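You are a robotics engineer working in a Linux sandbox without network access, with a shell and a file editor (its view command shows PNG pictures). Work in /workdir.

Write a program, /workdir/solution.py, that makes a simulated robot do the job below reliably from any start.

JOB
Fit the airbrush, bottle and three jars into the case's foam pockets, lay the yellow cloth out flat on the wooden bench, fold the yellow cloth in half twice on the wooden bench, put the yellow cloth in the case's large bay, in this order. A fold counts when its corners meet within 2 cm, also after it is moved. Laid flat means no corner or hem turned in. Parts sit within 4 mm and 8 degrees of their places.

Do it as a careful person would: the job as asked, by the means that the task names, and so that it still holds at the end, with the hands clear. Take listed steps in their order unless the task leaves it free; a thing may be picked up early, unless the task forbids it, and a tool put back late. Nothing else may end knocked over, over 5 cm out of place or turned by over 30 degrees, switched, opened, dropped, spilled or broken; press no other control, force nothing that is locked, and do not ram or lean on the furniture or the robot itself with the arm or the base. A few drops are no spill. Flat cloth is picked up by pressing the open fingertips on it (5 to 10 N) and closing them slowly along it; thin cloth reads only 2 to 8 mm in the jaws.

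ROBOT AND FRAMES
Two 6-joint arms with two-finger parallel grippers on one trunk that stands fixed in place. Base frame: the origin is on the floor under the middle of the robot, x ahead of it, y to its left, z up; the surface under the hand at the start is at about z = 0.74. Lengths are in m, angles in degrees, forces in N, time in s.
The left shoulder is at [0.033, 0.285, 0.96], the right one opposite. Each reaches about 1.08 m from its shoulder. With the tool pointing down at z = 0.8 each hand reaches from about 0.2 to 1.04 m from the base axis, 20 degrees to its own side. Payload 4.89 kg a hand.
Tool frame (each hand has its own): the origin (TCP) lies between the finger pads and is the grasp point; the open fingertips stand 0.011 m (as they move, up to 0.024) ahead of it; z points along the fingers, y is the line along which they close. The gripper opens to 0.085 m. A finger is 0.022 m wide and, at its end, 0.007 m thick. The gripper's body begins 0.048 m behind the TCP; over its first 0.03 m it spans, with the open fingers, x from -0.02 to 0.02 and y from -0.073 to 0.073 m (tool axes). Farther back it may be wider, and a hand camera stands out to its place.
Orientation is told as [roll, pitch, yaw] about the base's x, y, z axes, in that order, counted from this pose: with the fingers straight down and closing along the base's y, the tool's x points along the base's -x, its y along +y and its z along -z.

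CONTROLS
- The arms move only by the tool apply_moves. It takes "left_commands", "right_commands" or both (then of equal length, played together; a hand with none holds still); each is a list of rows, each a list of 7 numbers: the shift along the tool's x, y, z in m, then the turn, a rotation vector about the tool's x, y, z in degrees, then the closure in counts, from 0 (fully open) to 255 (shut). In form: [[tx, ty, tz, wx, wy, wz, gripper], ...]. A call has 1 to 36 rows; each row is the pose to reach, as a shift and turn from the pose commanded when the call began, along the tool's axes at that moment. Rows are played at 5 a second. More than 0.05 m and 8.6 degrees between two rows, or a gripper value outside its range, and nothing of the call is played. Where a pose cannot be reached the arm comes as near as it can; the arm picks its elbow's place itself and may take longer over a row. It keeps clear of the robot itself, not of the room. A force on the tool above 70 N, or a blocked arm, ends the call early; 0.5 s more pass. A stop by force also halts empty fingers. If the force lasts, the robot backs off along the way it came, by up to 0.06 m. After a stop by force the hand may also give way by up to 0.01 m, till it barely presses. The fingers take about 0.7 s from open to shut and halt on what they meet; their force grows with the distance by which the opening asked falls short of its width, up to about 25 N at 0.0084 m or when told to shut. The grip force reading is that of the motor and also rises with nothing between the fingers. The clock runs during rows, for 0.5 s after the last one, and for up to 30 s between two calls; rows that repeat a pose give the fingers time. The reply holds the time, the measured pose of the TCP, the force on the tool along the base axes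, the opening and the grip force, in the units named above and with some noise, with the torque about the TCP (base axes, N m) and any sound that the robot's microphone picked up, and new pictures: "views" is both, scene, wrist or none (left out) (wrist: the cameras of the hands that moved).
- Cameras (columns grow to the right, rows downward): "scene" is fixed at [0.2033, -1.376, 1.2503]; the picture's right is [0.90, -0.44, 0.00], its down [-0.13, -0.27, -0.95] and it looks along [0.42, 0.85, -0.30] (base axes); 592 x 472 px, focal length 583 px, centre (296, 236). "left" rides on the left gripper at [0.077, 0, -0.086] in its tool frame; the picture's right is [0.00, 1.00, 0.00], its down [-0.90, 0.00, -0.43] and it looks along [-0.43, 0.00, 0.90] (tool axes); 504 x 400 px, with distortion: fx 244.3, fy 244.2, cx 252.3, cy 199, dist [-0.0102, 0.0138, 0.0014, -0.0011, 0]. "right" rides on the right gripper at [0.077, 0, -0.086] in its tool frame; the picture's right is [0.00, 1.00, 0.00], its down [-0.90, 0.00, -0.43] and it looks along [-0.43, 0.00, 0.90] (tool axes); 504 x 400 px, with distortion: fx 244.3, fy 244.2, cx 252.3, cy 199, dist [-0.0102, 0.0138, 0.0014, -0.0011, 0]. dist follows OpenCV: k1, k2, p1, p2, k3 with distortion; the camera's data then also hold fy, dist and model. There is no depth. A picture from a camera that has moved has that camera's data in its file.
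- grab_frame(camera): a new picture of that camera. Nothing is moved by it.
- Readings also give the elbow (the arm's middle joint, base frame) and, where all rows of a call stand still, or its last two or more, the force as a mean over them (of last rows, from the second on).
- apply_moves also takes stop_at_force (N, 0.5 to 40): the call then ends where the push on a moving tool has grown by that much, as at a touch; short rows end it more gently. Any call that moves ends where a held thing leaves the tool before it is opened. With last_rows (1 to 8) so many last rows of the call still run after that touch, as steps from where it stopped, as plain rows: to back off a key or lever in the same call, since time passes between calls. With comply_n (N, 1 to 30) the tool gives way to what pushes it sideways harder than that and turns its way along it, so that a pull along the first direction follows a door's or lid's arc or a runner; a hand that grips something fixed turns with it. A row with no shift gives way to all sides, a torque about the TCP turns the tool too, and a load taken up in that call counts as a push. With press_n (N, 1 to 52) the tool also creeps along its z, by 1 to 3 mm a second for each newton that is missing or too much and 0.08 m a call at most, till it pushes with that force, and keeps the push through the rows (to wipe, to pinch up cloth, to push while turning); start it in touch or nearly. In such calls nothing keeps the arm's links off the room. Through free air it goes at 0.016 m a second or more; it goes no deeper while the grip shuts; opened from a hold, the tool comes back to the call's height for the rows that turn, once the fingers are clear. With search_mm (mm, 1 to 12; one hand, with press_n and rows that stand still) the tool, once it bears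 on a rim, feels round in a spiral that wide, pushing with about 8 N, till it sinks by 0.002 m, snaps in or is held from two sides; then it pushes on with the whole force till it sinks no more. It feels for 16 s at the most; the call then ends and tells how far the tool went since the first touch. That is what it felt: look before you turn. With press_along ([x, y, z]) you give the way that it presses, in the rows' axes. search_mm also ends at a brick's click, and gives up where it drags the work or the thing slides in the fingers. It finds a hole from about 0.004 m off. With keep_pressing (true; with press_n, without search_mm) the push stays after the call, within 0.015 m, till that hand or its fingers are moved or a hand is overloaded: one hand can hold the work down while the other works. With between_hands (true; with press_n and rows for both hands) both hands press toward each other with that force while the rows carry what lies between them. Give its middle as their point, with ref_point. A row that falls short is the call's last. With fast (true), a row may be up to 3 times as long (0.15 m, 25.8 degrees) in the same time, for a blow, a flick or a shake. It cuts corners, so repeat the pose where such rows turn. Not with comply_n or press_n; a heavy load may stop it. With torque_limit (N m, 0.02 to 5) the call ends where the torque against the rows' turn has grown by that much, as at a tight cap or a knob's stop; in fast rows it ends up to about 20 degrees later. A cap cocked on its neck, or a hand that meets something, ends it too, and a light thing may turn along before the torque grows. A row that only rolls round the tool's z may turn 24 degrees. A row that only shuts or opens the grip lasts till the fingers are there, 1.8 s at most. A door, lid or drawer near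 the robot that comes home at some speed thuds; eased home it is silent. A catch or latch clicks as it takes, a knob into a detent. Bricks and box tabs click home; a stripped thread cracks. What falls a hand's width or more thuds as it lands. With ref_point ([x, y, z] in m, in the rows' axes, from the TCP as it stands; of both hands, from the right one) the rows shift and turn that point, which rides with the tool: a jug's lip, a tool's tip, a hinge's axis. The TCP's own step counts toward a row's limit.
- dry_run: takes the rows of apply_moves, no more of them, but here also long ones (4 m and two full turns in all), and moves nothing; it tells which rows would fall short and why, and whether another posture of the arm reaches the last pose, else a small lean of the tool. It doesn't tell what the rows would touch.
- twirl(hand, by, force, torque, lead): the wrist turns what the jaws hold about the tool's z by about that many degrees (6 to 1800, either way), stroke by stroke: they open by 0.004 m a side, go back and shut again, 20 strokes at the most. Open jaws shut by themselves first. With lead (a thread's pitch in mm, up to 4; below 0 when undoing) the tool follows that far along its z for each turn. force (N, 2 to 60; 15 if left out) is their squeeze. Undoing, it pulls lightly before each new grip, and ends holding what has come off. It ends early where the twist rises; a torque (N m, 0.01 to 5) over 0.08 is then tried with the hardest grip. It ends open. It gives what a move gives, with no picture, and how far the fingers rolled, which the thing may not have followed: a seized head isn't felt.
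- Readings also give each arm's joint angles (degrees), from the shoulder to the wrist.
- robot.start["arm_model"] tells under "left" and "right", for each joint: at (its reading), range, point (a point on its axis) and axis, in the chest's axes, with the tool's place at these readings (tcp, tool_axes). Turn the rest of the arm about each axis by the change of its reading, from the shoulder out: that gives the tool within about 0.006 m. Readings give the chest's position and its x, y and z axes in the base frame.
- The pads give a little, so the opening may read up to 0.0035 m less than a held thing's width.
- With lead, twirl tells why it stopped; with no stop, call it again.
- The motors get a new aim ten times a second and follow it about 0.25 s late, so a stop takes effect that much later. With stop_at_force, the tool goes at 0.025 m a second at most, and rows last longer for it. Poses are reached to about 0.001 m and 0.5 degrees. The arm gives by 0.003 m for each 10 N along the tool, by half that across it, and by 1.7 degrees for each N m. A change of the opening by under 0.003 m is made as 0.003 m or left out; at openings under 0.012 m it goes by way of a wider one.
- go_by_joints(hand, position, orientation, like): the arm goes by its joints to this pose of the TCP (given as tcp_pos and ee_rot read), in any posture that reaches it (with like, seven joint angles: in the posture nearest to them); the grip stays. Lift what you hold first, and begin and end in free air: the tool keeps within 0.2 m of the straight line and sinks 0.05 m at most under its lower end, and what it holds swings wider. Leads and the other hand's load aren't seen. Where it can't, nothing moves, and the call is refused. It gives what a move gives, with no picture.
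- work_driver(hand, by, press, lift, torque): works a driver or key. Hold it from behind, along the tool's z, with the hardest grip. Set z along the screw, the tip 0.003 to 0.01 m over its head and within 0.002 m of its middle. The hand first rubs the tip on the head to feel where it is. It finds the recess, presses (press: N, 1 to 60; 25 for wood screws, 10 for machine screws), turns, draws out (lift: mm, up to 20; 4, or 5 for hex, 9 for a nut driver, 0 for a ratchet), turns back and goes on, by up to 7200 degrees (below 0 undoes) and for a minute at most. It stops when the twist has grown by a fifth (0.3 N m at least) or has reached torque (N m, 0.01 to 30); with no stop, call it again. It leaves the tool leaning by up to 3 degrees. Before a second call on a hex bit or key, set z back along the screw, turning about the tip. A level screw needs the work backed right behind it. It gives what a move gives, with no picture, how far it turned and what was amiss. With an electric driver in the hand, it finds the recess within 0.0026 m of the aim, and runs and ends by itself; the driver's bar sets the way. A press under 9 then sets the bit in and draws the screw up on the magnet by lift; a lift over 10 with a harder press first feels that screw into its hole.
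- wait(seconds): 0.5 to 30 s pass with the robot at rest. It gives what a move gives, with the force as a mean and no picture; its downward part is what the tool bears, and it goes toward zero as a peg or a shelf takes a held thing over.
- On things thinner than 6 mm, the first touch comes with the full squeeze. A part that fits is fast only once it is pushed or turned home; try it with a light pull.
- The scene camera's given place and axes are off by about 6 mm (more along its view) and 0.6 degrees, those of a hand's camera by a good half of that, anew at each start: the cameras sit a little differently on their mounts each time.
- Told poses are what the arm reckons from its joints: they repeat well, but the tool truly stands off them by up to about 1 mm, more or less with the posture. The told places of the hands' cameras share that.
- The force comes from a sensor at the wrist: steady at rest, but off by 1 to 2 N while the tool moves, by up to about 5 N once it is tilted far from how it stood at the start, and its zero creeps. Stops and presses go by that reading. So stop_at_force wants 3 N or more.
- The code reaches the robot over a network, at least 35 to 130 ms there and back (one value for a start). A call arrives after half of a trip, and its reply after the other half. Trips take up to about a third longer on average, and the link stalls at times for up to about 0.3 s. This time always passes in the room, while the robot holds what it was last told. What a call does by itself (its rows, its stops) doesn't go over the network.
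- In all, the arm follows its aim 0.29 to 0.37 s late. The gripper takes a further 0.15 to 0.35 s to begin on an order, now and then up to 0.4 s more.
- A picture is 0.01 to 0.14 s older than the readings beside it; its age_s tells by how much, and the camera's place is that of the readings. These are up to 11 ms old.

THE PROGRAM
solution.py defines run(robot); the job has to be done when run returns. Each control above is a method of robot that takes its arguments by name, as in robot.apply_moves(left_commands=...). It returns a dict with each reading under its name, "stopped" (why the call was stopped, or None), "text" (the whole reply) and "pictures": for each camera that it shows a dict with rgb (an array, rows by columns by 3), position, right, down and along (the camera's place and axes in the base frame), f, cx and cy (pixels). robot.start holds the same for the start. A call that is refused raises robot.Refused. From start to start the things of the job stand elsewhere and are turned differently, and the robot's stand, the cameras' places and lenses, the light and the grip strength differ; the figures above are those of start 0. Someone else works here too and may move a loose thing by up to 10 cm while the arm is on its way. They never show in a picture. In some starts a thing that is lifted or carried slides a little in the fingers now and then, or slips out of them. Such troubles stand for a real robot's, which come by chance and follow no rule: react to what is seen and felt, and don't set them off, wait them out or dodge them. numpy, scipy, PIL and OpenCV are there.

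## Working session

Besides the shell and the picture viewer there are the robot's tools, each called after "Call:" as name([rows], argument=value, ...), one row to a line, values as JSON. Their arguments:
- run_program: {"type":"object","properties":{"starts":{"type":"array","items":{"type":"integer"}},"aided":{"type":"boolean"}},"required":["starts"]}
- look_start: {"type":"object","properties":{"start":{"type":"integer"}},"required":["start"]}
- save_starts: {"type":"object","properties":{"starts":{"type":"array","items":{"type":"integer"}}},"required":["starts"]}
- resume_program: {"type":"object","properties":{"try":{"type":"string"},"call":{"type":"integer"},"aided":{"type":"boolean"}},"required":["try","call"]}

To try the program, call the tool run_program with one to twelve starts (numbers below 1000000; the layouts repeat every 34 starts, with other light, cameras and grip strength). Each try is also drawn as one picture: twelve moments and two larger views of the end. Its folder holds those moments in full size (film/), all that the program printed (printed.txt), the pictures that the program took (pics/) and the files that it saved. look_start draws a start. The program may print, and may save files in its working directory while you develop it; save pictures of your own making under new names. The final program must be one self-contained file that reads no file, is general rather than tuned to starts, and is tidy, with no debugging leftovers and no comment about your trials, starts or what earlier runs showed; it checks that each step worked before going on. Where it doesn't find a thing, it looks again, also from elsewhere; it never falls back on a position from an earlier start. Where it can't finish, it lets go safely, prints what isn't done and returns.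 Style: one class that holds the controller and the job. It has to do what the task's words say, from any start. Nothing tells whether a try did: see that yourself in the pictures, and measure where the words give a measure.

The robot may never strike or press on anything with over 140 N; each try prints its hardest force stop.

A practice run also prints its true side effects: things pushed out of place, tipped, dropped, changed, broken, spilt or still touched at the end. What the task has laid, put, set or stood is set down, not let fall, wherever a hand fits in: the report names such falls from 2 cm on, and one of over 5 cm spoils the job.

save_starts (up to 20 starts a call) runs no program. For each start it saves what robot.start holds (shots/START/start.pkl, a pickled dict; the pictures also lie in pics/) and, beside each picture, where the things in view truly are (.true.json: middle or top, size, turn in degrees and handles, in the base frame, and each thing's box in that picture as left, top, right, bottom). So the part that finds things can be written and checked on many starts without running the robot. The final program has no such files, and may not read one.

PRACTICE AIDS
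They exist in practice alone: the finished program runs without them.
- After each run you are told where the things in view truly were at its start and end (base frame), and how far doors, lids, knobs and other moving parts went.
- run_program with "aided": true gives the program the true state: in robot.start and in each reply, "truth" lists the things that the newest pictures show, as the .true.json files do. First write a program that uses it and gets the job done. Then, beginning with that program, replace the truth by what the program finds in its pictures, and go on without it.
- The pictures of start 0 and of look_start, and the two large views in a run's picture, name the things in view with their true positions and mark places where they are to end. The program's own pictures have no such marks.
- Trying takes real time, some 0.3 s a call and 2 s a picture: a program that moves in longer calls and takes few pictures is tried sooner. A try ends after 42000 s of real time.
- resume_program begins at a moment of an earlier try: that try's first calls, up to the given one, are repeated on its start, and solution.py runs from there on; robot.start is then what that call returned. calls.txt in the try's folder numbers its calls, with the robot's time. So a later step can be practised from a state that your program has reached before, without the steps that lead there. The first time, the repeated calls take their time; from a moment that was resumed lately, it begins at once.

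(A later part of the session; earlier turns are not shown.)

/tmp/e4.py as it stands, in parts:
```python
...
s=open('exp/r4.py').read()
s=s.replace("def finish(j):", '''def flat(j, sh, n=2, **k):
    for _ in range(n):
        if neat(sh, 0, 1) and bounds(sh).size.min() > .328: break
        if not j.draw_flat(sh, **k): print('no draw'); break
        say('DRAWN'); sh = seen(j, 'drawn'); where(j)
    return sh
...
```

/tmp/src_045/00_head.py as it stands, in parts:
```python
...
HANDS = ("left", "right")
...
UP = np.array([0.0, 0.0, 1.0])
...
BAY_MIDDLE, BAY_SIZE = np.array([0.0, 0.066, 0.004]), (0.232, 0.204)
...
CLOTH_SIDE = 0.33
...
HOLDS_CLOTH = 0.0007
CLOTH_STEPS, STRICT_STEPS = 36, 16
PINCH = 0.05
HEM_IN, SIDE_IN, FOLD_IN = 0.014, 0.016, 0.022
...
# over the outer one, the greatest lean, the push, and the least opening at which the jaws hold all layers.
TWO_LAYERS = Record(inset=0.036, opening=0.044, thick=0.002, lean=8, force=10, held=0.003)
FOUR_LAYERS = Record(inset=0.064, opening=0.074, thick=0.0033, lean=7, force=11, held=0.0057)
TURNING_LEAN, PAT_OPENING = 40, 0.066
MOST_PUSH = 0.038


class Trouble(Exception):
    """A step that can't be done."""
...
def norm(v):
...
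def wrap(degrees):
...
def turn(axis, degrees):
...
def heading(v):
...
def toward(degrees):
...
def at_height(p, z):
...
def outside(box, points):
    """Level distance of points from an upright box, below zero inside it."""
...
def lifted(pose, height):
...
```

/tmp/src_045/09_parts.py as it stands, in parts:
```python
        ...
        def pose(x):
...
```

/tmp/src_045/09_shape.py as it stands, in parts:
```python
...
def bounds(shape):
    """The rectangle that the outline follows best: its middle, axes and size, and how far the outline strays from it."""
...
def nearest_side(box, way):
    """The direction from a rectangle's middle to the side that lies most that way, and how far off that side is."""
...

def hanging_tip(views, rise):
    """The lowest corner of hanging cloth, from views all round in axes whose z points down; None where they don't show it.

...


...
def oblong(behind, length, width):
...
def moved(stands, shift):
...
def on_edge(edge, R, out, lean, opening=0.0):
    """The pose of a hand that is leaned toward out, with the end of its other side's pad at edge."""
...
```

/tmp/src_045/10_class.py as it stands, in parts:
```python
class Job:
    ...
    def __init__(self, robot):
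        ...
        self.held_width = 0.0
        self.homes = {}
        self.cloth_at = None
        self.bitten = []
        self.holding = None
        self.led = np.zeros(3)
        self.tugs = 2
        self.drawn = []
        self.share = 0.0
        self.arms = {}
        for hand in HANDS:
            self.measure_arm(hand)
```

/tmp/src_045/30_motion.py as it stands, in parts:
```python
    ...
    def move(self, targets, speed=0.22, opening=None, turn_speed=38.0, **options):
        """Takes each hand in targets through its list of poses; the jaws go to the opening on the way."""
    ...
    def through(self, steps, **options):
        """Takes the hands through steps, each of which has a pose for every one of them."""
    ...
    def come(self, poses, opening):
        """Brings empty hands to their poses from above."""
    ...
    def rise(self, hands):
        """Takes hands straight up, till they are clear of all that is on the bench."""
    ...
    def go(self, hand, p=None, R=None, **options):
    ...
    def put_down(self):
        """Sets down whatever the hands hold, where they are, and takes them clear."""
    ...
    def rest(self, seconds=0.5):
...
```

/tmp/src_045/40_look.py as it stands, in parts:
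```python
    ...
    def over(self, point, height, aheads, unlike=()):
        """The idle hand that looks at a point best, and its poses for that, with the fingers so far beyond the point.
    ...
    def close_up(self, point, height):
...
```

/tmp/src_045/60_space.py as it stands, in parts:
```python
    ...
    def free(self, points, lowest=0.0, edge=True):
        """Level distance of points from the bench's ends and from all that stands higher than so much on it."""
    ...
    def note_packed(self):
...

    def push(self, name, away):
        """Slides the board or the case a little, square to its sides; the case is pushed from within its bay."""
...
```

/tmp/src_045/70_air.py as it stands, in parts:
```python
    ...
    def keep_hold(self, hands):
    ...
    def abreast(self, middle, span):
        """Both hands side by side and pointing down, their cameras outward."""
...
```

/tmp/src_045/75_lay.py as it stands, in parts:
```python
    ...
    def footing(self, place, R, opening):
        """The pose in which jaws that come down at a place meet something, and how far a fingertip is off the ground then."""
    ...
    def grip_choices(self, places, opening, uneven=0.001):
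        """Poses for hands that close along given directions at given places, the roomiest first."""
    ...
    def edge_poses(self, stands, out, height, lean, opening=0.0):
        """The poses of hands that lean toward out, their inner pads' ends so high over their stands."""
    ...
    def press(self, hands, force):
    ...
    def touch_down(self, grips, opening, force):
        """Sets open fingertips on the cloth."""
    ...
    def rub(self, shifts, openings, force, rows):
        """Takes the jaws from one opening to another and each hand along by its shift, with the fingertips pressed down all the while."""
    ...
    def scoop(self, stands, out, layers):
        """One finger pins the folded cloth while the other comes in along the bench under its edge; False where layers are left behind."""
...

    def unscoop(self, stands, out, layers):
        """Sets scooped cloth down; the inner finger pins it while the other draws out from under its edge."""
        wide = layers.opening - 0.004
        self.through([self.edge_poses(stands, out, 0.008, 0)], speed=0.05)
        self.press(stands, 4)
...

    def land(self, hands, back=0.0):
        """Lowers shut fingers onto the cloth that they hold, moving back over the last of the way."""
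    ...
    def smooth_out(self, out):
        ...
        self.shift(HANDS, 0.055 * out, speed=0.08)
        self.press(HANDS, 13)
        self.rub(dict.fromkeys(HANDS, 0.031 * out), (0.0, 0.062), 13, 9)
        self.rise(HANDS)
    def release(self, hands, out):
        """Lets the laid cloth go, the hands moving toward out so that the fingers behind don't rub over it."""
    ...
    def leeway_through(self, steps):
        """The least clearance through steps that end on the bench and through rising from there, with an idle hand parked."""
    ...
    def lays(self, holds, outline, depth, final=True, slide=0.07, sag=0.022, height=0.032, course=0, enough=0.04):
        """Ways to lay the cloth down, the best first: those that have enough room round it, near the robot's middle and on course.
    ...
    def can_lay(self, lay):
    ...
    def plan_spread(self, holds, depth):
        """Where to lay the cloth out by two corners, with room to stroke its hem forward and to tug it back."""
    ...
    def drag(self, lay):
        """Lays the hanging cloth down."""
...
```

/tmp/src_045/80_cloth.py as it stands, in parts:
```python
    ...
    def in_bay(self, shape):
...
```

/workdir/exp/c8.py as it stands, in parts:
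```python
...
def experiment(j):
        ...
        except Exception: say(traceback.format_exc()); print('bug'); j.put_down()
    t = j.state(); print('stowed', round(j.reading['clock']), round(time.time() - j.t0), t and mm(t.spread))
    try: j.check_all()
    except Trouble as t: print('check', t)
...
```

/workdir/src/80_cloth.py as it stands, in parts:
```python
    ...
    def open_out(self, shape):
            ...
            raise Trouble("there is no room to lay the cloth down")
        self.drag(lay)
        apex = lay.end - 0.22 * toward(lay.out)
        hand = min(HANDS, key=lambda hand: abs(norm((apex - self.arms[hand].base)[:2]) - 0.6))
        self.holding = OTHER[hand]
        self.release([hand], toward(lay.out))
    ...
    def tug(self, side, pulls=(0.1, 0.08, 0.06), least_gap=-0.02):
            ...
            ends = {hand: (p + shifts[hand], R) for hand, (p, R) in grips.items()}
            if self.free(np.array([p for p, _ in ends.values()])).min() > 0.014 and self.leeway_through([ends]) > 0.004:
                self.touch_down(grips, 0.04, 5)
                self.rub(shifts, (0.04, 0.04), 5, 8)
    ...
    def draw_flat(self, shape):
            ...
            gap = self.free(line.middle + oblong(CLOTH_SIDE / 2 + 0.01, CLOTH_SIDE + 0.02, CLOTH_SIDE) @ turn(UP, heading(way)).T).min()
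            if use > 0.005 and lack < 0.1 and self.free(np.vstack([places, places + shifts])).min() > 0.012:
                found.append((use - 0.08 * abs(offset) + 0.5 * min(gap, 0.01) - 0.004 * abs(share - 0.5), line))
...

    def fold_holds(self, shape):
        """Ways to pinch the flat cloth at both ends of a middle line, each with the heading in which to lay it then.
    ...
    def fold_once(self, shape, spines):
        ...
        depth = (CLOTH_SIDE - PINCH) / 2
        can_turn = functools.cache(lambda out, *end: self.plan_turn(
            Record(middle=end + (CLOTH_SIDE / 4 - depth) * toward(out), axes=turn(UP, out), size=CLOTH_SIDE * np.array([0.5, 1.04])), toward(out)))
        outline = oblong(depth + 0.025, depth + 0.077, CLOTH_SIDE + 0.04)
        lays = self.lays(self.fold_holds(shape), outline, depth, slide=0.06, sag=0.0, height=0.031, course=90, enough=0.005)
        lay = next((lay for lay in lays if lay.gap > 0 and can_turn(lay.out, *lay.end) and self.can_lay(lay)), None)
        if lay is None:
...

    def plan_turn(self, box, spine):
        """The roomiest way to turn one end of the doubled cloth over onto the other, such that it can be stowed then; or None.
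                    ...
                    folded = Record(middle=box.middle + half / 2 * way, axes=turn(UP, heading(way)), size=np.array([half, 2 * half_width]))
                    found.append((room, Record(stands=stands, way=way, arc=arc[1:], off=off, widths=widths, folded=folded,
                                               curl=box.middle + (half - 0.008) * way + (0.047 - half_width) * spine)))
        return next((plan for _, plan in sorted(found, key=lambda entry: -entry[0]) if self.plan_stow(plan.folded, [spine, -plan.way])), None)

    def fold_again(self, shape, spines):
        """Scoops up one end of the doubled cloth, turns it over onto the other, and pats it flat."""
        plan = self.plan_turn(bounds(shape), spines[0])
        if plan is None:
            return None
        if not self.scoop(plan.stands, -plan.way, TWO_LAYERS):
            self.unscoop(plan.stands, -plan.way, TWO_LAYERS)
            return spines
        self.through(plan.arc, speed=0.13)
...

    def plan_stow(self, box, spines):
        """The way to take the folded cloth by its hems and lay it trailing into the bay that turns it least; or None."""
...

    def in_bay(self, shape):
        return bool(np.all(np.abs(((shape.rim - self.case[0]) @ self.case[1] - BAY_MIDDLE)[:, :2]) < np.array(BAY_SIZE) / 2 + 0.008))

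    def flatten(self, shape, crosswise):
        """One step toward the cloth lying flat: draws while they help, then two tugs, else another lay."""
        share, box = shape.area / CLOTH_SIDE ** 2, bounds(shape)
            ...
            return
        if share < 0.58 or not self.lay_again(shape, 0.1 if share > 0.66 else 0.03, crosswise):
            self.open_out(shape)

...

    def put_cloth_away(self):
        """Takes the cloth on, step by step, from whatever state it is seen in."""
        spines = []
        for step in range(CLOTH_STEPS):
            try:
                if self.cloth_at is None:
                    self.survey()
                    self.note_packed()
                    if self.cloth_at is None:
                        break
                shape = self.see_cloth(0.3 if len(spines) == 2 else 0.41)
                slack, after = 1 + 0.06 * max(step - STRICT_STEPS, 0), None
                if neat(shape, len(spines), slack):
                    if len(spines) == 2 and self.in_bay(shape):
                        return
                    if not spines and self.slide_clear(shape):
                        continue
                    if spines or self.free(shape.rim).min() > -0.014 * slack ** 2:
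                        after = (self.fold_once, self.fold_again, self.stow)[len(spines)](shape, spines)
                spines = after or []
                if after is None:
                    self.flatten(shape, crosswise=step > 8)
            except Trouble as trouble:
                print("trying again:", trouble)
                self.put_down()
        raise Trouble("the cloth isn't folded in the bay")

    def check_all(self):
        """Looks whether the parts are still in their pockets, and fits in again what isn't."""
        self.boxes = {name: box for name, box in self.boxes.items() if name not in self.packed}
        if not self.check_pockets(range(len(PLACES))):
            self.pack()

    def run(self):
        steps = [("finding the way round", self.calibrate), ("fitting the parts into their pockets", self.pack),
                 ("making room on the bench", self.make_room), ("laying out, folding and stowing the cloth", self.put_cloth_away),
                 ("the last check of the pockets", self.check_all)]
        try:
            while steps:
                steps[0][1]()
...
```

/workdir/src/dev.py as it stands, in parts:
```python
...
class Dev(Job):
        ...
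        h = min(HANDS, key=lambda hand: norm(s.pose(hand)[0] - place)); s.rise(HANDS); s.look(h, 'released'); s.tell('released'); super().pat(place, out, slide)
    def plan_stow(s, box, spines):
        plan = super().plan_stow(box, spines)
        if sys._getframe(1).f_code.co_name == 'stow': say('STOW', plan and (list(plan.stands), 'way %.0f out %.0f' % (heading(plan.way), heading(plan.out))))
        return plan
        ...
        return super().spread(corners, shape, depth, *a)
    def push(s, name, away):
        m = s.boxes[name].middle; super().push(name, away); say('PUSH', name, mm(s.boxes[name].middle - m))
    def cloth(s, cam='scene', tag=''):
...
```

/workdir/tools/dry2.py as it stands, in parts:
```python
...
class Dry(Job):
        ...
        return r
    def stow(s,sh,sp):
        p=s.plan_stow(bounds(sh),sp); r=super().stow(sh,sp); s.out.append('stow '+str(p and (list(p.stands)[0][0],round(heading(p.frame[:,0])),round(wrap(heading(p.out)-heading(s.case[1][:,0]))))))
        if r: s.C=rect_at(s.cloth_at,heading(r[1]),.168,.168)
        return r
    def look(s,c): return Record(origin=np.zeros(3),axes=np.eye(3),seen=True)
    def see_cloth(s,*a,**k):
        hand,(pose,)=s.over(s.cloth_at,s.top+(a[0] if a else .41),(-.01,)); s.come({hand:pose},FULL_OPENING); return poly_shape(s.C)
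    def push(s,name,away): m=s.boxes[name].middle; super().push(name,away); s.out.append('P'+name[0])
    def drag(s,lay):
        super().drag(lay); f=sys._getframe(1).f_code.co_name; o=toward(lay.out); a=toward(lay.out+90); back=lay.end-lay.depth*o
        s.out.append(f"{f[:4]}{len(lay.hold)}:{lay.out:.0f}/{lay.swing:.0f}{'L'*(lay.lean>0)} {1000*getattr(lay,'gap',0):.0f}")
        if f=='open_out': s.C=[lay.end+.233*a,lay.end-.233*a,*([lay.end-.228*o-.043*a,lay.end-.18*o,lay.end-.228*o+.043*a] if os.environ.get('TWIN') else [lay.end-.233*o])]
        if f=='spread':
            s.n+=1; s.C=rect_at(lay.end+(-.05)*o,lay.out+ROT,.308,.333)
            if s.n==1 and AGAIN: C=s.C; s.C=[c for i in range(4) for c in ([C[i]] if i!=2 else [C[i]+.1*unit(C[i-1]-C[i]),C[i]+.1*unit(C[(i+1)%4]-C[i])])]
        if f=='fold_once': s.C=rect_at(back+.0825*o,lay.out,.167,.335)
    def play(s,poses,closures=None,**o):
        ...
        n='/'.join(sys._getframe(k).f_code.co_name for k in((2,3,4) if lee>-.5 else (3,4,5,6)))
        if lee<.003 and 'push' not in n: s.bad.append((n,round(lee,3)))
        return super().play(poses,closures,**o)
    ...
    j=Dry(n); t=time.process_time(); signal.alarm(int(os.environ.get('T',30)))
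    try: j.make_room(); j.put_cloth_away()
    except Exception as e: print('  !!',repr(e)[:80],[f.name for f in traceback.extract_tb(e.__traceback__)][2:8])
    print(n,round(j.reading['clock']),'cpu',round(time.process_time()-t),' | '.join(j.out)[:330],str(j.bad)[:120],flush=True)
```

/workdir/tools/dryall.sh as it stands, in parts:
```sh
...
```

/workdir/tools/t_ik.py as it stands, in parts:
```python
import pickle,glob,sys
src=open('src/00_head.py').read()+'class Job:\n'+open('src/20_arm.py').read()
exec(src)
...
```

```bash
cd /workdir
python3 - <<'EOF'
exec(open('/workdir/tools/ed.py').read())
sub('00_head.py','''CLOTH_STEPS, STRICT_STEPS = 36, 16''','''LAYER = 0.00108
CLOTH_STEPS, STRICT_STEPS = 56, 44''')
sub('00_head.py','''TWO_LAYERS = Record(inset=0.036, opening=0.044, thick=0.002, lean=8, force=10, held=0.003)
FOUR_LAYERS = Record(inset=0.064, opening=0.074, thick=0.0033, lean=7, force=11, held=0.0057)
TURNING_LEAN, PAT_OPENING = 40, 0.066
MOST_PUSH = 0.038
''','''TWO_LAYERS = Record(inset=0.041, opening=0.049, thick=0.002, lean=8, force=10, held=0.0039)
FOUR_LAYERS = Record(inset=0.064, opening=0.074, thick=0.0033, lean=7, force=11, held=0.0057)
TURNING_LEAN, PAT_OPENING, STOW_OPENING = 40, 0.066, 0.058
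# How far a fingertip reaches over a corner, from its two sides, in feeling for the layers there.
WHOLE_CORNER, CORNER_TIPS = (0.024, 0.024), [(0.015, 0.015), (0.02, 0.01), (0.01, 0.02)]
MOST_SHIFT, ROOM_WANTED = 0.038, 0.035
''')
sub('09_shape.py','''def hanging_tip(''','''def corner_of(shape, a, b):
    """The outline's corner toward two directions that are square to each other: as far out in each as the outline gets near it."""
    near = shape.rim[np.linalg.norm(shape.rim - shape.rim[np.argmax(shape.rim @ (a + b))], axis=1) < 0.02]
    return a * (near @ a).max() + b * (near @ b).max()


def hanging_tip(''')
sub('10_class.py','''        self.homes = {}
''','''        self.homes = {}
        self.case_from = None
''')
sub('10_class.py','''        self.share = 0.0
''','''        self.share = 0.0
        self.missed = []
''')
cut('60_space.py','    def push(self',None,'''    def push(self, name, away, most, from_bay=False):
        """Slides the board or the case, square to its sides, by so much at the most and not off the bench."""
        box = self.boxes[name]
        axes = turn(UP, box.yaw)
        side = int(np.argmax(np.abs(away @ axes)))
        way = axes[:, side] * np.sign(away @ axes[:, side])
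        margins = box.middle[:2] - np.abs(axes[:2, :2]) @ box.half - [self.bench.near, self.bench.right]
        distance = min([most] + [margin / -part for margin, part in zip(margins, way) if part < -0.01])
        wall, opening = (axes @ BAY_MIDDLE @ way + BAY_SIZE[side] / 2, 0.04) if from_bay else (-box.half[side], 0.075)
        for hand in sorted(HANDS, key=lambda hand: norm(box.middle - self.arms[hand].base)):
            for grips in self.grip_choices({hand: (box.middle + (wall - 0.021) * way, np.cross(UP, way))}, opening, uneven=0.009):
                p, R = lifted(grips[hand], 0.0025)
                if distance > 0.008 and self.room(hand, p + (0.01 + distance) * way + 0.1 * UP, R) > 0:
                    self.come({hand: (p + 0.03 * UP, R)}, opening)
                    self.go(hand, p, speed=0.025, stop_at_force=6)
                    start = self.pose(hand)[0]
                    self.shift([hand], (0.01 + distance) * way, speed=0.02, stop_at_force=25)
                    box.middle = box.middle + max((self.pose(hand)[0] - start) @ way - 0.01, 0) * way
                    self.case = at_height(self.boxes["case"].middle, self.top), self.case[1]
                    self.note_packed()
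                    self.shift([hand], -0.01 * way, speed=0.05)
                    self.rise([hand])
                    return

    def make_room(self):
        """Widens the space between the board and the case, where the cloth wouldn't lie free in it."""
        self.note_packed()
        self.case_from = self.boxes["case"].middle
        grips = self.abreast(np.array([0.55, 0.0, self.top + 0.3]), CLOTH_SIDE - 2 * SIDE_IN)
        for name, other in (("board", "case"), ("case", "board")):
            lay = self.plan_spread([(grips, 0), (grips, 180)], 0.27)
            lack = ROOM_WANTED - (lay.gap if lay else -0.02)
            if "board" in self.boxes and lack > 0.008:
                here = self.boxes[name].middle
                most = 2 * lack if name == "case" else MOST_SHIFT - norm(here - self.homes[name])
                self.push(name, here - self.boxes[other].middle, most, from_bay=name == "case")
                self.survey()
                self.note_packed()

    def put_case_back(self):
        """Slides the case back, where making room has left it far from its place."""
        for _ in range(3):
            here = self.boxes["case"].middle
            if norm(here - self.homes["case"]) < MOST_SHIFT or norm(here - self.case_from) < 0.015:
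                return
            self.push("case", self.case_from - here, norm(here - self.case_from))
            self.check_case(self.close_up(self.case[0], self.top + 0.2))
        raise Trouble("the case isn't back in its place")
''')
sub('75_lay.py','''    def unscoop(self, stands, out, layers):
        """Sets scooped cloth down; the inner finger pins it while the other draws out from under its edge."""
        wide = layers.opening - 0.004
''','''    def unscoop(self, stands, out, wide):
        """Sets scooped cloth down; the inner finger pins it while the other draws out from under its edge."""
''')
sub('75_lay.py','''        self.press(HANDS, 13)
''','''        self.press(HANDS, 5)
        self.press(HANDS, 13)
''')
sub('75_lay.py','''    def land(self''','''    def feel(self, hand, foot, slide=0.0, glide=0.004):
        """Brings shut fingers down on a place, sliding there so high over the ground, and presses; gives the height at which they rest."""
        p, R = foot
        way = [at_height(self.pose(hand)[0], p[2] + 0.02), p - slide + 0.02 * UP, p - 0.7 * slide + glide * UP, p + glide * UP]
        self.move({hand: [(point, R) for point in way]}, speed=0.08)
        self.press([hand], 4)
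        return self.pose(hand)[0][2]

    def plan_feel(self, corner, a, b):
        """A hand and its poses for feeling a corner: on bare ground beside it, on all of it, and on its tip; or None."""
        for hand, (u, v) in itertools.product(sorted(HANDS, key=lambda hand: abs(norm(corner - self.arms[hand].base) - 0.6)), ((a, b), (b, a))):
            place = lambda over: corner + (0.007 - over[0]) * u + (0.011 - over[1]) * v
            for grips in self.grip_choices({hand: (place(WHOLE_CORNER), u)}, 0.0):
                p, R = grips[hand]
                poses = lambda overs: [(at_height(place(over), p[2]), R) for over in overs if place(over)[0] > self.bench.near
                                       and self.footing(place(over), R, 0.0)[0][0][2] < p[2] + 0.001
                                       and self.room(hand, at_height(place(over), p[2]), R) > 0]
                bare, tips = poses([(-0.009, 0.03), (0.03, -0.009), (-0.009, 0.09), (0.09, -0.009)]), poses(CORNER_TIPS)
                if bare and tips and poses([(0.06, 0.06)]):
                    return Record(hand=hand, bare=bare[0], whole=(p, R), tips=tips)
        return None

    def land(self''')
cut('80_cloth.py','''            if self.free(np.array([p for p, _ in ends.values()]))''','''                self.touch_down(grips, 0.04, 5)''','''            tracks = np.linspace([p for p, _ in grips.values()], [p for p, _ in ends.values()], 8)
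            if self.free(tracks).min() > 0.014 and self.leeway_through([ends]) > 0.004:
''')
sub('80_cloth.py','self.free(np.vstack([places, places + shifts])).min() > 0.012','self.free(np.linspace(places, places + shifts, 10)).min() > 0.014')
sub('80_cloth.py','''    def fold_holds(self, shape):''','''    def corner_is_true(self, corner, a, b, layers):
        """Strokes a corner flat and feels its thickness: whether none of its layers is turned in and all reach to its tip."""
        plan = self.plan_feel(corner, a, b)
        if plan is None:
            return True
        glide = 0.003 + layers * LAYER
        self.come({plan.hand: (plan.whole[0] - 0.04 * (a + b) + 0.02 * UP, plan.whole[1])}, 0.0)
        whole = self.feel(plan.hand, plan.whole, 0.04 * (a + b), glide)
        ground = self.feel(plan.hand, plan.bare)
        tips = ((self.feel(plan.hand, tip, 0.006 * (a + b), glide) - ground) / LAYER for tip in plan.tips[:layers - 1])
        return (whole - ground) / LAYER < layers + 0.75 and (layers == 1 or any(tip > layers - 0.55 for tip in tips))

    def corners_are_true(self, shape, spines):
        """Feels those corners of the outline where the cloth's own corners are to lie."""
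        box = bounds(shape)
        ways = [(a * box.axes[:, 0], b * box.axes[:, 1]) for a, b in ((1, 1), (1, -1), (-1, -1), (-1, 1))]
        return all(self.corner_is_true(corner_of(shape, a, b), a, b, 2 ** len(spines))
                   for a, b in ways if all((a + b) @ spine < 0 for spine in spines))

    def fold_holds(self, shape):''')
sub('80_cloth.py','''        self.drag(lay)
        self.release(HANDS, toward(lay.out))
''','''        self.drag(lay)
        self.release(HANDS, toward(lay.out))
        self.missed = []
''')
sub('80_cloth.py','''                    found.append((room, Record(stands''','''                    merit = min(room, 0.02) - 0.03 * sum(way @ other > 0.7 for other in self.missed)
                    found.append((merit, Record(stands''')
sub('80_cloth.py','''curl=box.middle + (half - 0.008) * way + (0.047 - half_width) * spine)))
        return next((plan for _, plan in sorted(found, key=lambda entry: -entry[0]) if self.plan_stow(plan.folded, [spine, -plan.way])), None)''',''' curl=box.middle + (half - 0.008) * way + (0.047 - half_width) * spine)))
        return next((plan for _, plan in sorted(found, key=lambda entry: -entry[0]) if self.plan_stow(plan.folded, [spine, -plan.way], finish)), None)''')
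sub('80_cloth.py','def plan_turn(self, box, spine):','def plan_turn(self, box, spine, finish):')
sub('80_cloth.py','''        plan = self.plan_turn(bounds(shape), spines[0])
        if plan is None:
            return None
        if not self.scoop(plan.stands, -plan.way, TWO_LAYERS):
            self.unscoop(plan.stands, -plan.way, TWO_LAYERS)
            return spines''','''        plan = self.plan_turn(bounds(shape), spines[0], True) or self.plan_turn(bounds(shape), spines[0], False)
        if plan is None or len(self.missed) > 1:
            return None
        if not self.scoop(plan.stands, -plan.way, TWO_LAYERS):
            self.unscoop(plan.stands, -plan.way, TWO_LAYERS.opening - 0.004)
            self.missed.append(plan.way)
            return spines''')
cut('80_cloth.py','        can_turn = functools','        outline = oblong(depth + 0.025','''        can_turn = functools.cache(lambda finish, out, *end: self.plan_turn(
            Record(middle=end + (CLOTH_SIDE / 4 - depth) * toward(out), axes=turn(UP, out), size=CLOTH_SIDE * np.array([0.5, 1.04])), toward(out), finish))
''')
sub('80_cloth.py','''        lay = next((lay for lay in lays if lay.gap > 0 and can_turn(lay.out, *lay.end) and self.can_lay(lay)), None)''','''        lay = next((lay for finish, some in ((True, lays[:60]), (False, lays)) for lay in some
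                    if lay.gap > 0 and can_turn(finish, lay.out, *lay.end) and self.can_lay(lay)), None)''')
cut('80_cloth.py','    def plan_stow(self','    def in_bay(self','''    def plan_draw(self, apex, out, aside, pulls):
        """Grips on the stowed cloth's doubly folded corner, and the longest shift by which they can draw it back; or None."""
        for pull, share, hand, closing in itertools.product(pulls, (0.3, 0.1), HANDS[::-1], (out, aside)):
            shift = -pull * (out + share * aside)
            for ends in self.grip_choices({hand: (apex + 0.008 * (out + aside) + shift, closing)}, 0.0):
                if self.leeway_through([ends, moved(ends, -shift)]) > 0.003:
                    return moved(ends, -shift), shift
        return None

    def plan_stow(self, box, spines, finish):
        """The way to take the folded cloth by its hems and lay it trailing into the bay that turns it least; or None.

        With finish, there has to be room to draw it flat there and to feel its corners."""
        (way, half), (aside, half_width) = (nearest_side(box, -spine) for spine in spines)
        across, depth = (half_width - 0.047) * aside, 2 * half - FOUR_LAYERS.inset
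        bay = self.case[0] + self.case[1] @ BAY_MIDDLE
        line = np.linspace(box.middle, bay, 20)
        high = max(thing.top for thing in self.boxes.values() if outside(thing, line).min() < 0.14) - self.top + depth + 0.04
        up = [(-0.3 * depth, 0.7 * depth), (-0.7 * depth, depth), (-0.7 * depth, high)]
        down = [(-depth - 0.085, high), (-depth - 0.085, depth + 0.035), (-depth - 0.05, depth + 0.005), (-depth, depth - 0.012), (0.006, 0.034)]
        found = []
        for half_turn in (0, 180):
            swing = wrap(heading(self.case[1][:, 0]) + half_turn - heading(way))
            frame = turn(UP, swing)
            end, out, side = bay + frame @ ((BAY_SIZE[0] / 2 - STOW_OPENING - 0.018) * way + across + 0.003 * aside), frame @ way, frame @ aside
            if finish and not (self.plan_draw(end - depth * out - (2 * half_width - 0.047) * side, out, side, [0.035])
                               and self.plan_feel(end + 0.025 * out + 0.038 * side, out, side)):
                continue
            for hand in HANDS:
                for stands in self.stands({hand: box.middle + (half - FOUR_LAYERS.inset) * way + across}, way, FOUR_LAYERS.opening):
                    ends = {hand: (end, frame @ stands[hand][1])}
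                    peel = [self.edge_poses(moved(stands, x * way), way, z, 0) for x, z in up]
                    lay = [{hand: on_edge(end + x * out + z * UP, ends[hand][1], out, 0)} for x, z in down]
                    room = self.leeway_through(peel + lay + [self.edge_poses(ends, out, 0.004, 0, STOW_OPENING)])
                    if room > 0.003 and self.can_scoop(box.middle + half * way + across, way):
                        found.append((abs(swing) - 2000 * min(room, 0.012), Record(stands=stands, way=way, peel=peel, lay=lay, ends=ends, out=out, side=side)))
        return min(found, key=lambda entry: entry[0], default=(0, None))[1]

    def stow(self, shape, spines):
        """Scoops the folded cloth up, lays it into the bay, and draws it back there, so that the hems that were held lie flat."""
        if not self.check_case(self.close_up(self.case[0], self.top + 0.2)):
            self.cloth_at = None
            raise Trouble("the case isn't where it was")
        plan = self.plan_stow(bounds(shape), spines, True) or self.plan_stow(bounds(shape), spines, False)
        if plan is None or len(self.missed) > 2:
            return None
        if not self.scoop(plan.stands, plan.way, FOUR_LAYERS):
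            self.unscoop(plan.stands, plan.way, STOW_OPENING)
            self.missed.append(plan.way)
            return spines
        self.through(plan.peel, speed=0.12)
        self.keep_hold(plan.stands)
        self.through(plan.lay[:2], speed=0.13, turn_speed=30)
        self.cloth_at = self.case[0] + self.case[1] @ BAY_MIDDLE
        self.through(plan.lay[2:], speed=0.1)
        self.unscoop(plan.ends, plan.out, STOW_OPENING)
        apex = corner_of(self.see_cloth(0.3), -plan.out, -plan.side)
        draw = self.plan_draw(apex, plan.out, plan.side, (0.045, 0.04, 0.035, 0.03, 0.022))
        if draw:
            self.touch_down(draw[0], 0.0, 5)
            self.rub(dict.fromkeys(draw[0], draw[1]), (0.0, 0.0), 5, 8)
        return [-plan.out, -plan.side]

''')
cut('80_cloth.py','    def put_cloth_away(self):','    def check_all(self):','''    def put_cloth_away(self):
        """Takes the cloth on, step by step, from whatever state it is seen in; the longer that takes, the more is let pass."""
        spines, vain = [], 0
        for step in range(CLOTH_STEPS):
            try:
                if self.cloth_at is None:
                    self.survey()
                    self.note_packed()
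                    if self.cloth_at is None:
                        break
                see = functools.partial(self.see_cloth, 0.3 if len(spines) == 2 else 0.41)
                shape, after = see(), None
                slack = 1 + 0.04 * max(vain - 8, 0) + 0.15 * max(step - STRICT_STEPS, 0)
                if neat(shape, len(spines), slack):
                    if not spines and self.slide_clear(shape):
                        continue
                    if spines or self.free(shape.rim).min() > -0.014 * slack ** 2:
                        true = self.corners_are_true(shape, spines) or self.corners_are_true(see(), spines)
                        shape = see()
                        if len(spines) == 2 and self.in_bay(shape) and (true or step > STRICT_STEPS):
                            return
                        if true or step > STRICT_STEPS:
                            after = (self.fold_once, self.fold_again, self.stow)[len(spines)](shape, spines)
                spines, vain = after or [], 0 if after else vain + 1
                if after is None:
                    self.flatten(shape, vain)
            except Trouble as trouble:
                print("trying again:", trouble)
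                self.put_down()
        raise Trouble("the cloth isn't folded in the bay")

    def do_cloth(self):
        self.make_room()
        try:
            self.put_cloth_away()
        finally:
            self.put_case_back()

''')
sub('80_cloth.py','''                 ("making room on the bench", self.make_room), ("laying out, folding and stowing the cloth", self.put_cloth_away),
                 ("the last check of the pockets", self.check_all)]''','''                 ("laying out, folding and stowing the cloth", self.do_cloth), ("the last check of the pockets", self.check_all)]''')
sub('80_cloth.py','''    def flatten(self, shape, crosswise):
        """One step toward the cloth lying flat: draws while they help, then two tugs, else another lay."""''','''    def flatten(self, shape, vain):
        """One step toward the cloth lying flat: draws while they help, then two tugs, else another lay; a new start after many in vain."""''')
sub('80_cloth.py','''        if share < 0.58 or not self.lay_again(shape, 0.1 if share > 0.66 else 0.03, crosswise):
''','''        self.lays_made += 1
        if share < 0.58 or self.lays_made > 4 or not self.lay_again(shape, 0.1 if share > 0.66 else 0.03, crosswise=vain > 8):
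            self.lays_made = 0
''')
sub('10_class.py','''        self.tugs = 2
''','''        self.tugs = 2
        self.lays_made = 0
''')
# dev
sub('dev.py','''    def plan_stow(s, box, spines):
        plan = super().plan_stow(box, spines)
        if sys._getframe(1).f_code.co_name == 'stow': say('STOW', plan''','''    def feel(s, hand, foot, *a):
        z = super().feel(hand, foot, *a); s.felt.append(round(1000 * (z - foot[0][2]), 1)); return z
    def corner_is_true(s, corner, a, b, layers):
        s.felt = []; ok = super().corner_is_true(corner, a, b, layers); C = s.corners()
        rel = [] if C is None else [mm([(c - corner) @ a, (c - corner) @ b, c[2] - s.ground(corner)]).round().astype(int).tolist() for c in sorted(C, key=lambda c: norm(at_height(c, 0) - corner))[:layers]]
        say('FEEL', layers, ok, [float(x) for x in s.felt], str(rel).replace(' ', '')); return ok
    def plan_draw(s, apex, out, aside, pulls):
        d = super().plan_draw(apex, out, aside, pulls)
        if len(pulls) > 1: say('APEX', d and (list(d[0]), mm([d[1] @ out, d[1] @ aside])))
        return d
    def plan_stow(s, box, spines, finish):
        plan = super().plan_stow(box, spines, finish)
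        if sys._getframe(1).f_code.co_name == 'stow': say('STOW', finish, plan''')
sub('dev.py','''    def push(s, name, away):
        m = s.boxes[name].middle; super().push(name, away);''','''    def push(s, name, *a, **k):
        m = s.boxes[name].middle; super().push(name, *a, **k);''')
f='/workdir/tools/dry2.py'
sub(f,"def push(s,name,away): m=s.boxes[name].middle; super().push(name,away); s.out.append('P'+name[0])","def push(s,name,*a,**k): m=s.boxes[name].middle; super().push(name,*a,**k); s.out.append('P%s%.0f'%(name[0],1000*norm(s.boxes[name].middle-m)))")
cut(f,'    def stow(s,sh,sp):','    def look(s,c)','''    def stow(s,sh,sp):
        b=bounds(sh); p=s.plan_stow(b,sp,True); fin=bool(p); p=p or s.plan_stow(b,sp,False)
        s.out.append('stow'+'!!'*(not fin)+str(p and (list(p.stands)[0][0],round(wrap(heading(p.out)-heading(p.way))),round(wrap(heading(p.out)-heading(s.case[1][:,0]))))).replace(' ',''))
        if p: s.C=rect_at(list(p.ends.values())[0][0]-.02*p.out-.037*p.side,heading(p.out),.168,.168)
        return super().stow(sh,sp)
    def plan_draw(s,apex,out,side,pulls):
        d=super().plan_draw(apex,out,side,pulls)
        if len(pulls)>1:
            s.out.append('apex '+(str(list(d[0])[0][0])+'%.0f/%.0f'%(1000*d[1]@out,1000*d[1]@side) if d else 'NONE'))
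            if d: s.C=s.C+d[1]
        return d
    def corner_is_true(s,c,a,b,n):
        p=s.plan_feel(c,a,b); super().corner_is_true(c,a,b,n)
        if not p: s.out.append('NOFEEL%d'%n)
        return True
''')
sub(f,'try: j.make_room(); j.put_cloth_away()','try: j.do_cloth()')
sub(f,"' | '.join(j.out)[:330]","'|'.join(j.out)[:330]")
f='/workdir/exp/c8.py'
sub(f,"t = j.state(); print('stowed', round(j.reading['clock']), round(time.time() - j.t0), t and mm(t.spread))\n    try: j.check_all()","t = j.state(); print('stowed', round(j.reading['clock']), round(time.time() - j.t0), t and mm(t.spread))\n    try: j.put_case_back(); j.check_all()")
EOF
python3 tools/build.py; bash tools/dryall.sh
```

```text
0 407 cpu 13 Pb38|open2:10/10 44|spre2:-180/-62L 40|draw1|free 33|fold2:-90/0 8|pat|turn -180|stow('r',69,0)|apex r-40/-12 []
1 450 cpu 13 Pb38|Pc67|open2:150/-30L 45|spre2:0/82 25|draw1|free 23|fold2:-90/0 10|pat|turn 0|stow('l',-85,0)|apex r-45/-4|Pc67 [('rise/come/corner_is_true/corner_is_true', -1.0), ('move/feel/<genexpr>', 0.002), ('press/feel/<gen
2 396 cpu 12 open2:0/0 63|spre2:-180/-52 16|draw1|free 14|fold2:-90/0 15|pat|turn 0|stow('r',94,0)|apex r-45/-4 [('move/feel/<genexpr>', 0.002), ('press/feel/<genexpr>', 0.002), ('move/feel/<genexpr>', 0.003)]
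3 409 cpu 13 Pb38|open2:20/20 46|spre2:170/-82L 16|draw1|free 13|fold2:-90/10 13|pat|turn 0|stow('l',-104,0)|apex r-45/-4 [('move/feel/<genexpr>', 0.002), ('press/feel/<genexpr>', 0.002), ('move/feel/<genexpr>', 0.003)]
4 393 cpu 14 open2:-10/-10 43|spre2:-180/-42L 32|draw1|free 28|fold2:-90/0 20|pat|turn 0|stow('l',-94,0)|apex r-45/-4 [('move/feel/<genexpr>', 0.002), ('press/feel/<genexpr>', 0.002), ('move/feel/<genexpr>', 0.003)]
5 443 cpu 13 Pb38|Pc51|open2:-180/0 42|spre2:-10/42 18|draw1|free 14|fold2:-90/10 15|pat|turn -180|stow('r',-65,-180)|apex r-45/-4|Pc51 []
6 393 cpu 11 open2:0/0 41|spre2:-180/-52L 1|draw1|free -2|fold2:-90/0 12|pat|turn -180|stow('r',87,0)|apex r-40/-12 []
7 424 cpu 11 Pb38|Pc24|open2:-180/0 41|spre2:0/52 30|draw1|free 32|fold2:-90/0 11|pat|turn -180|stow('r',85,0)|apex r-40/-12 []
8 441 cpu 11 Pb38|Pc66|open2:0/0 40|spre2:-180/-52 9|draw1|free 7|fold2:-90/0 13|pat|turn 0|stow('l',-79,0)|apex r-45/-4|Pc66 [('move/take_tip/find_diagonal', -0.017), ('move/feel/<genexpr>', 0.002), ('press/feel/<genexpr>', 0.002
9 435 cpu 11 Pb38|Pc70|open2:150/-30 39|spre2:-20/62 29|draw1|free 26|NOFEEL1|fold2:-90/-70 7|pat|turn 0|stow('l',-91,0)|apex r-45/-4|Pc70 [('move/feel/<genexpr>', 0.002), ('press/feel/<genexpr>', 0.002), ('move/feel/<genexpr>', 0
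10 408 cpu 10 Pb38|open2:0/0 40|spre2:-180/-52L -22|draw0|tug1/78|free 15|fold2:-90/4 14|pat|turn -180|stow('r',78,0)|apex r-40/-12 []
11 419 cpu 11 Pb38|Pc28|open2:20/20 40|spre2:-180/-72L 14|draw1|free 8|fold2:-90/0 13|pat|turn -180|stow('l',-75,-180)|apex r-45/-4 []
12 394 cpu 14 open2:0/0 53|spre2:-180/-52L 3|draw1|free 12|fold2:90/0 15|pat|turn -180|stow('r',-68,0)|apex r-45/-4 [('move/feel/<genexpr>', 0.002), ('press/feel/<genexpr>', 0.002), ('move/feel/<genexpr>', 0.003)]
13 397 cpu 12 open2:0/0 55|spre2:170/-62L 26|draw1|free 19|fold2:-90/10 14|pat|turn -180|stow('r',-16,-180)|apex r-45/-5 []
14 423 cpu 13 Pb38|Pc36|open2:-180/0 43|spre2:0/52 35|draw1|free 32|fold2:90/0 19|pat|turn -180|stow('r',-71,0)|apex r-45/-4 [('move/feel/<genexpr>', 0.002), ('press/feel/<genexpr>', 0.003), ('move/feel/<genexpr>', 0.003)]
15 400 cpu 13 open2:-10/-10 52|spre2:-180/-42L 44|draw1|free 40|fold2:-90/0 17|pat|turn 0|stow('l',-177,0)|apex r-45/-5 [('move/feel/<genexpr>', 0.002), ('press/feel/<genexpr>', 0.002), ('move/feel/<genexpr>', 0.003)]
16 410 cpu 13 Pb38|Pc29|open2:0/0 45|spre2:-180/-52L -1|draw1|free -3|NOFEEL1|fold2:-90/0 11|pat|turn -180|stow('r',87,0)|apex r-40/-12 []
17 394 cpu 13 open2:-10/-10 41|spre2:-180/-42L 28|draw1|free 26|fold2:-90/0 9|pat|turn 0|stow('r',105,0)|apex r-45/-5 [('move/feel/<genexpr>', 0.002), ('press/feel/<genexpr>', 0.002), ('move/feel/<genexpr>', 0.003)]
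18 425 cpu 11 Pb38|Pc23|open2:-180/0 44|spre2:0/52 19|draw1|free 17|fold2:-90/0 6|pat|turn 0|stow('r',98,0)|apex r-45/-4 [('move/feel/<genexpr>', 0.002), ('press/feel/<genexpr>', 0.002), ('move/feel/<genexpr>', 0.003)]
19 396 cpu 12 open2:-180/0 41|spre2:0/52 27|draw1|free 23|fold2:90/0 15|pat|turn -180|stow('r',-97,0)|apex r-45/-4 [('move/feel/<genexpr>', 0.002), ('press/feel/<genexpr>', 0.002), ('move/feel/<genexpr>', 0.003)]
20 424 cpu 11 Pb38|Pc34|open2:-180/0 42|spre2:0/52 33|draw1|free 30|fold2:-90/0 15|pat|turn -180|stow('r',-77,-180)|apex r-45/-4 []
21 452 cpu 11 Pb38|Pc83|open2:-10/-10 59|spre2:-180/-42L 15|draw1|free 13|fold2:-90/0 17|pat|turn 0|stow('l',-80,0)|apex r-45/-4|Pc83 [('move/hurry/travel', -0.013), ('move/come/corner_is_true', -0.015), ('move/feel/corner_is_true
22 396 cpu 11 open2:-10/-10 52|spre2:-180/-42L 19|draw1|free 16|fold2:-90/0 10|pat|turn -180|stow('r',81,0)|apex r-40/-12 []
23 426 cpu 12 Pb38|Pc22|open2:-80/-80 55|spre2:-180/28L 31|draw1|free 28|fold2:-90/0 43|pat|turn -180|stow('r',88,0)|apex r-40/-12 []
```

```bash
cd /workdir; python3 - <<'EOF'
exec(open('/workdir/tools/ed.py').read())
sub('75_lay.py','''                                       and self.room(hand, at_height(place(over), p[2]), R) > 0]''','''                                       and self.leeway_through([{hand: (at_height(place(over), p[2]), R)}]) > 0]''')
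sub('60_space.py','most = 2 * lack if name','most = min(3.5 * lack, 0.13) if name')
sub('/workdir/tools/dry2.py',"if lee<.003 and 'push' not in n","if lee<(.003 if 'feel' not in n else 0) and 'push' not in n")
EOF
python3 tools/build.py; bash tools/dryall.sh
```

```text
0 407 cpu 12 Pb38|open2:10/10 44|spre2:-180/-62L 40|draw1|free 33|fold2:-90/0 8|pat|turn -180|stow('r',69,0)|apex r-40/-12 []
1 452 cpu 12 Pb38|Pc117|open2:10/10 40|spre2:-180/-62L 47|draw1|free 43|fold2:-90/0 8|pat|turn -180|stow('l',-85,0)|apex r-40/-12|Pc117 []
2 396 cpu 12 open2:0/0 63|spre2:-180/-52 16|draw1|free 14|fold2:-90/0 15|pat|turn 0|stow('r',94,0)|apex r-45/-4 []
3 409 cpu 12 Pb38|open2:20/20 46|spre2:170/-82L 16|draw1|free 13|fold2:-90/10 13|pat|turn 0|stow('l',-104,0)|apex r-45/-4 []
4 393 cpu 12 open2:-10/-10 43|spre2:-180/-42L 32|draw1|free 28|fold2:-90/0 20|pat|turn 0|stow('l',-94,0)|apex r-45/-4 []
5 446 cpu 12 Pb38|Pc90|open2:-180/0 54|spre2:0/52 30|draw1|free 30|fold2:-90/0 14|pat|turn -180|stow('r',-65,-180)|apex r-45/-4|Pc90 []
6 393 cpu 11 open2:0/0 41|spre2:-180/-52L 1|draw1|free -2|fold2:-90/0 12|pat|turn -180|stow('r',87,0)|apex r-40/-12 []
7 442 cpu 12 Pb38|Pc41|open2:-180/0 41|spre2:0/52 30|draw1|free 37|fold2:-90/0 15|pat|turn -180|stow('r',85,0)|apex r-40/-12|Pc41 []
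8 446 cpu 12 Pb38|Pc115|open2:0/0 62|spre2:-180/-52 32|draw1|free 30|fold2:-90/0 10|pat|turn 0|stow('l',-79,0)|apex r-45/-4|Pc115 [('move/take_tip/find_diagonal', -0.017)]
9 453 cpu 12 Pb38|Pc122|open2:20/20 48|spre2:-180/-72L 53|draw1|free 57|fold2:-90/0 8|pat|turn -180|stow('r',89,-180)|apex r-45/-4|Pc122 []
10 408 cpu 11 Pb38|open2:0/0 40|spre2:-180/-52L -22|draw0|tug1/78|free 15|fold2:-90/4 14|pat|turn -180|stow('r',78,0)|apex r-40/-12 []
11 437 cpu 12 Pb38|Pc48|open2:-10/-10 41|spre2:-180/-42L 22|draw1|free 15|fold2:-90/0 21|pat|turn 0|stow('r',105,0)|apex r-45/-5|Pc48 []
12 394 cpu 12 open2:0/0 53|spre2:-180/-52L 3|draw1|free 12|fold2:90/0 15|pat|turn -180|stow('r',-68,0)|apex r-45/-4 []
13 397 cpu 11 open2:0/0 55|spre2:170/-62L 26|draw1|free 19|fold2:-90/10 14|pat|turn -180|stow('r',-16,-180)|apex r-45/-5 []
14 444 cpu 13 Pb38|Pc63|open2:-180/0 43|spre2:0/52 48|draw1|free 45|fold2:90/0 36|pat|turn -180|stow('r',-71,0)|apex r-45/-4|Pc63 [('move/take_tip/find_diagonal', 0.003)]
15 400 cpu 12 open2:-10/-10 52|spre2:-180/-42L 44|draw1|free 40|fold2:-90/0 17|pat|turn 0|stow('l',-177,0)|apex r-45/-5 []
16 443 cpu 13 Pb38|Pc51|open2:0/0 41|spre2:-180/-52L 3|draw1|free 6|fold2:-90/0 15|pat|turn -180|stow('r',87,0)|apex r-40/-12|Pc51 []
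17 394 cpu 11 open2:-10/-10 41|spre2:-180/-42L 28|draw1|free 26|fold2:-90/0 9|pat|turn 0|stow('r',105,0)|apex r-45/-5 []
18 444 cpu 11 Pb38|Pc40|open2:-180/0 41|spre2:0/52 32|draw1|free 32|fold2:-90/0 12|pat|turn 0|stow('r',98,0)|apex r-45/-4|Pc40 []
19 396 cpu 12 open2:-180/0 41|spre2:0/52 27|draw1|free 23|fold2:90/0 15|pat|turn -180|stow('r',-97,0)|apex r-45/-4 []
20 444 cpu 12 Pb38|Pc59|open2:-180/0 42|spre2:0/52 42|draw1|free 42|fold2:-90/0 15|pat|turn -180|stow('r',-77,-180)|apex r-45/-4|Pc59 []
21 456 cpu 12 Pb38|Pc130|open2:-10/-10 78|spre2:-180/-42L 39|draw1|free 34|fold2:-90/0 13|pat|turn 0|stow('l',-80,0)|apex r-45/-4|Pc130 [('move/take_tip/find_diagonal', -0.017)]
22 396 cpu 12 open2:-10/-10 52|spre2:-180/-42L 19|draw1|free 16|fold2:-90/0 10|pat|turn -180|stow('r',81,0)|apex r-40/-12 []
23 440 cpu 13 Pb38|Pc39|open2:20/20 41|spre2:-180/32L 36|draw1|free 32|fold2:90/0 21|pat|turn -180|stow('r',-92,0)|apex r-45/-4|Pc39 []
```

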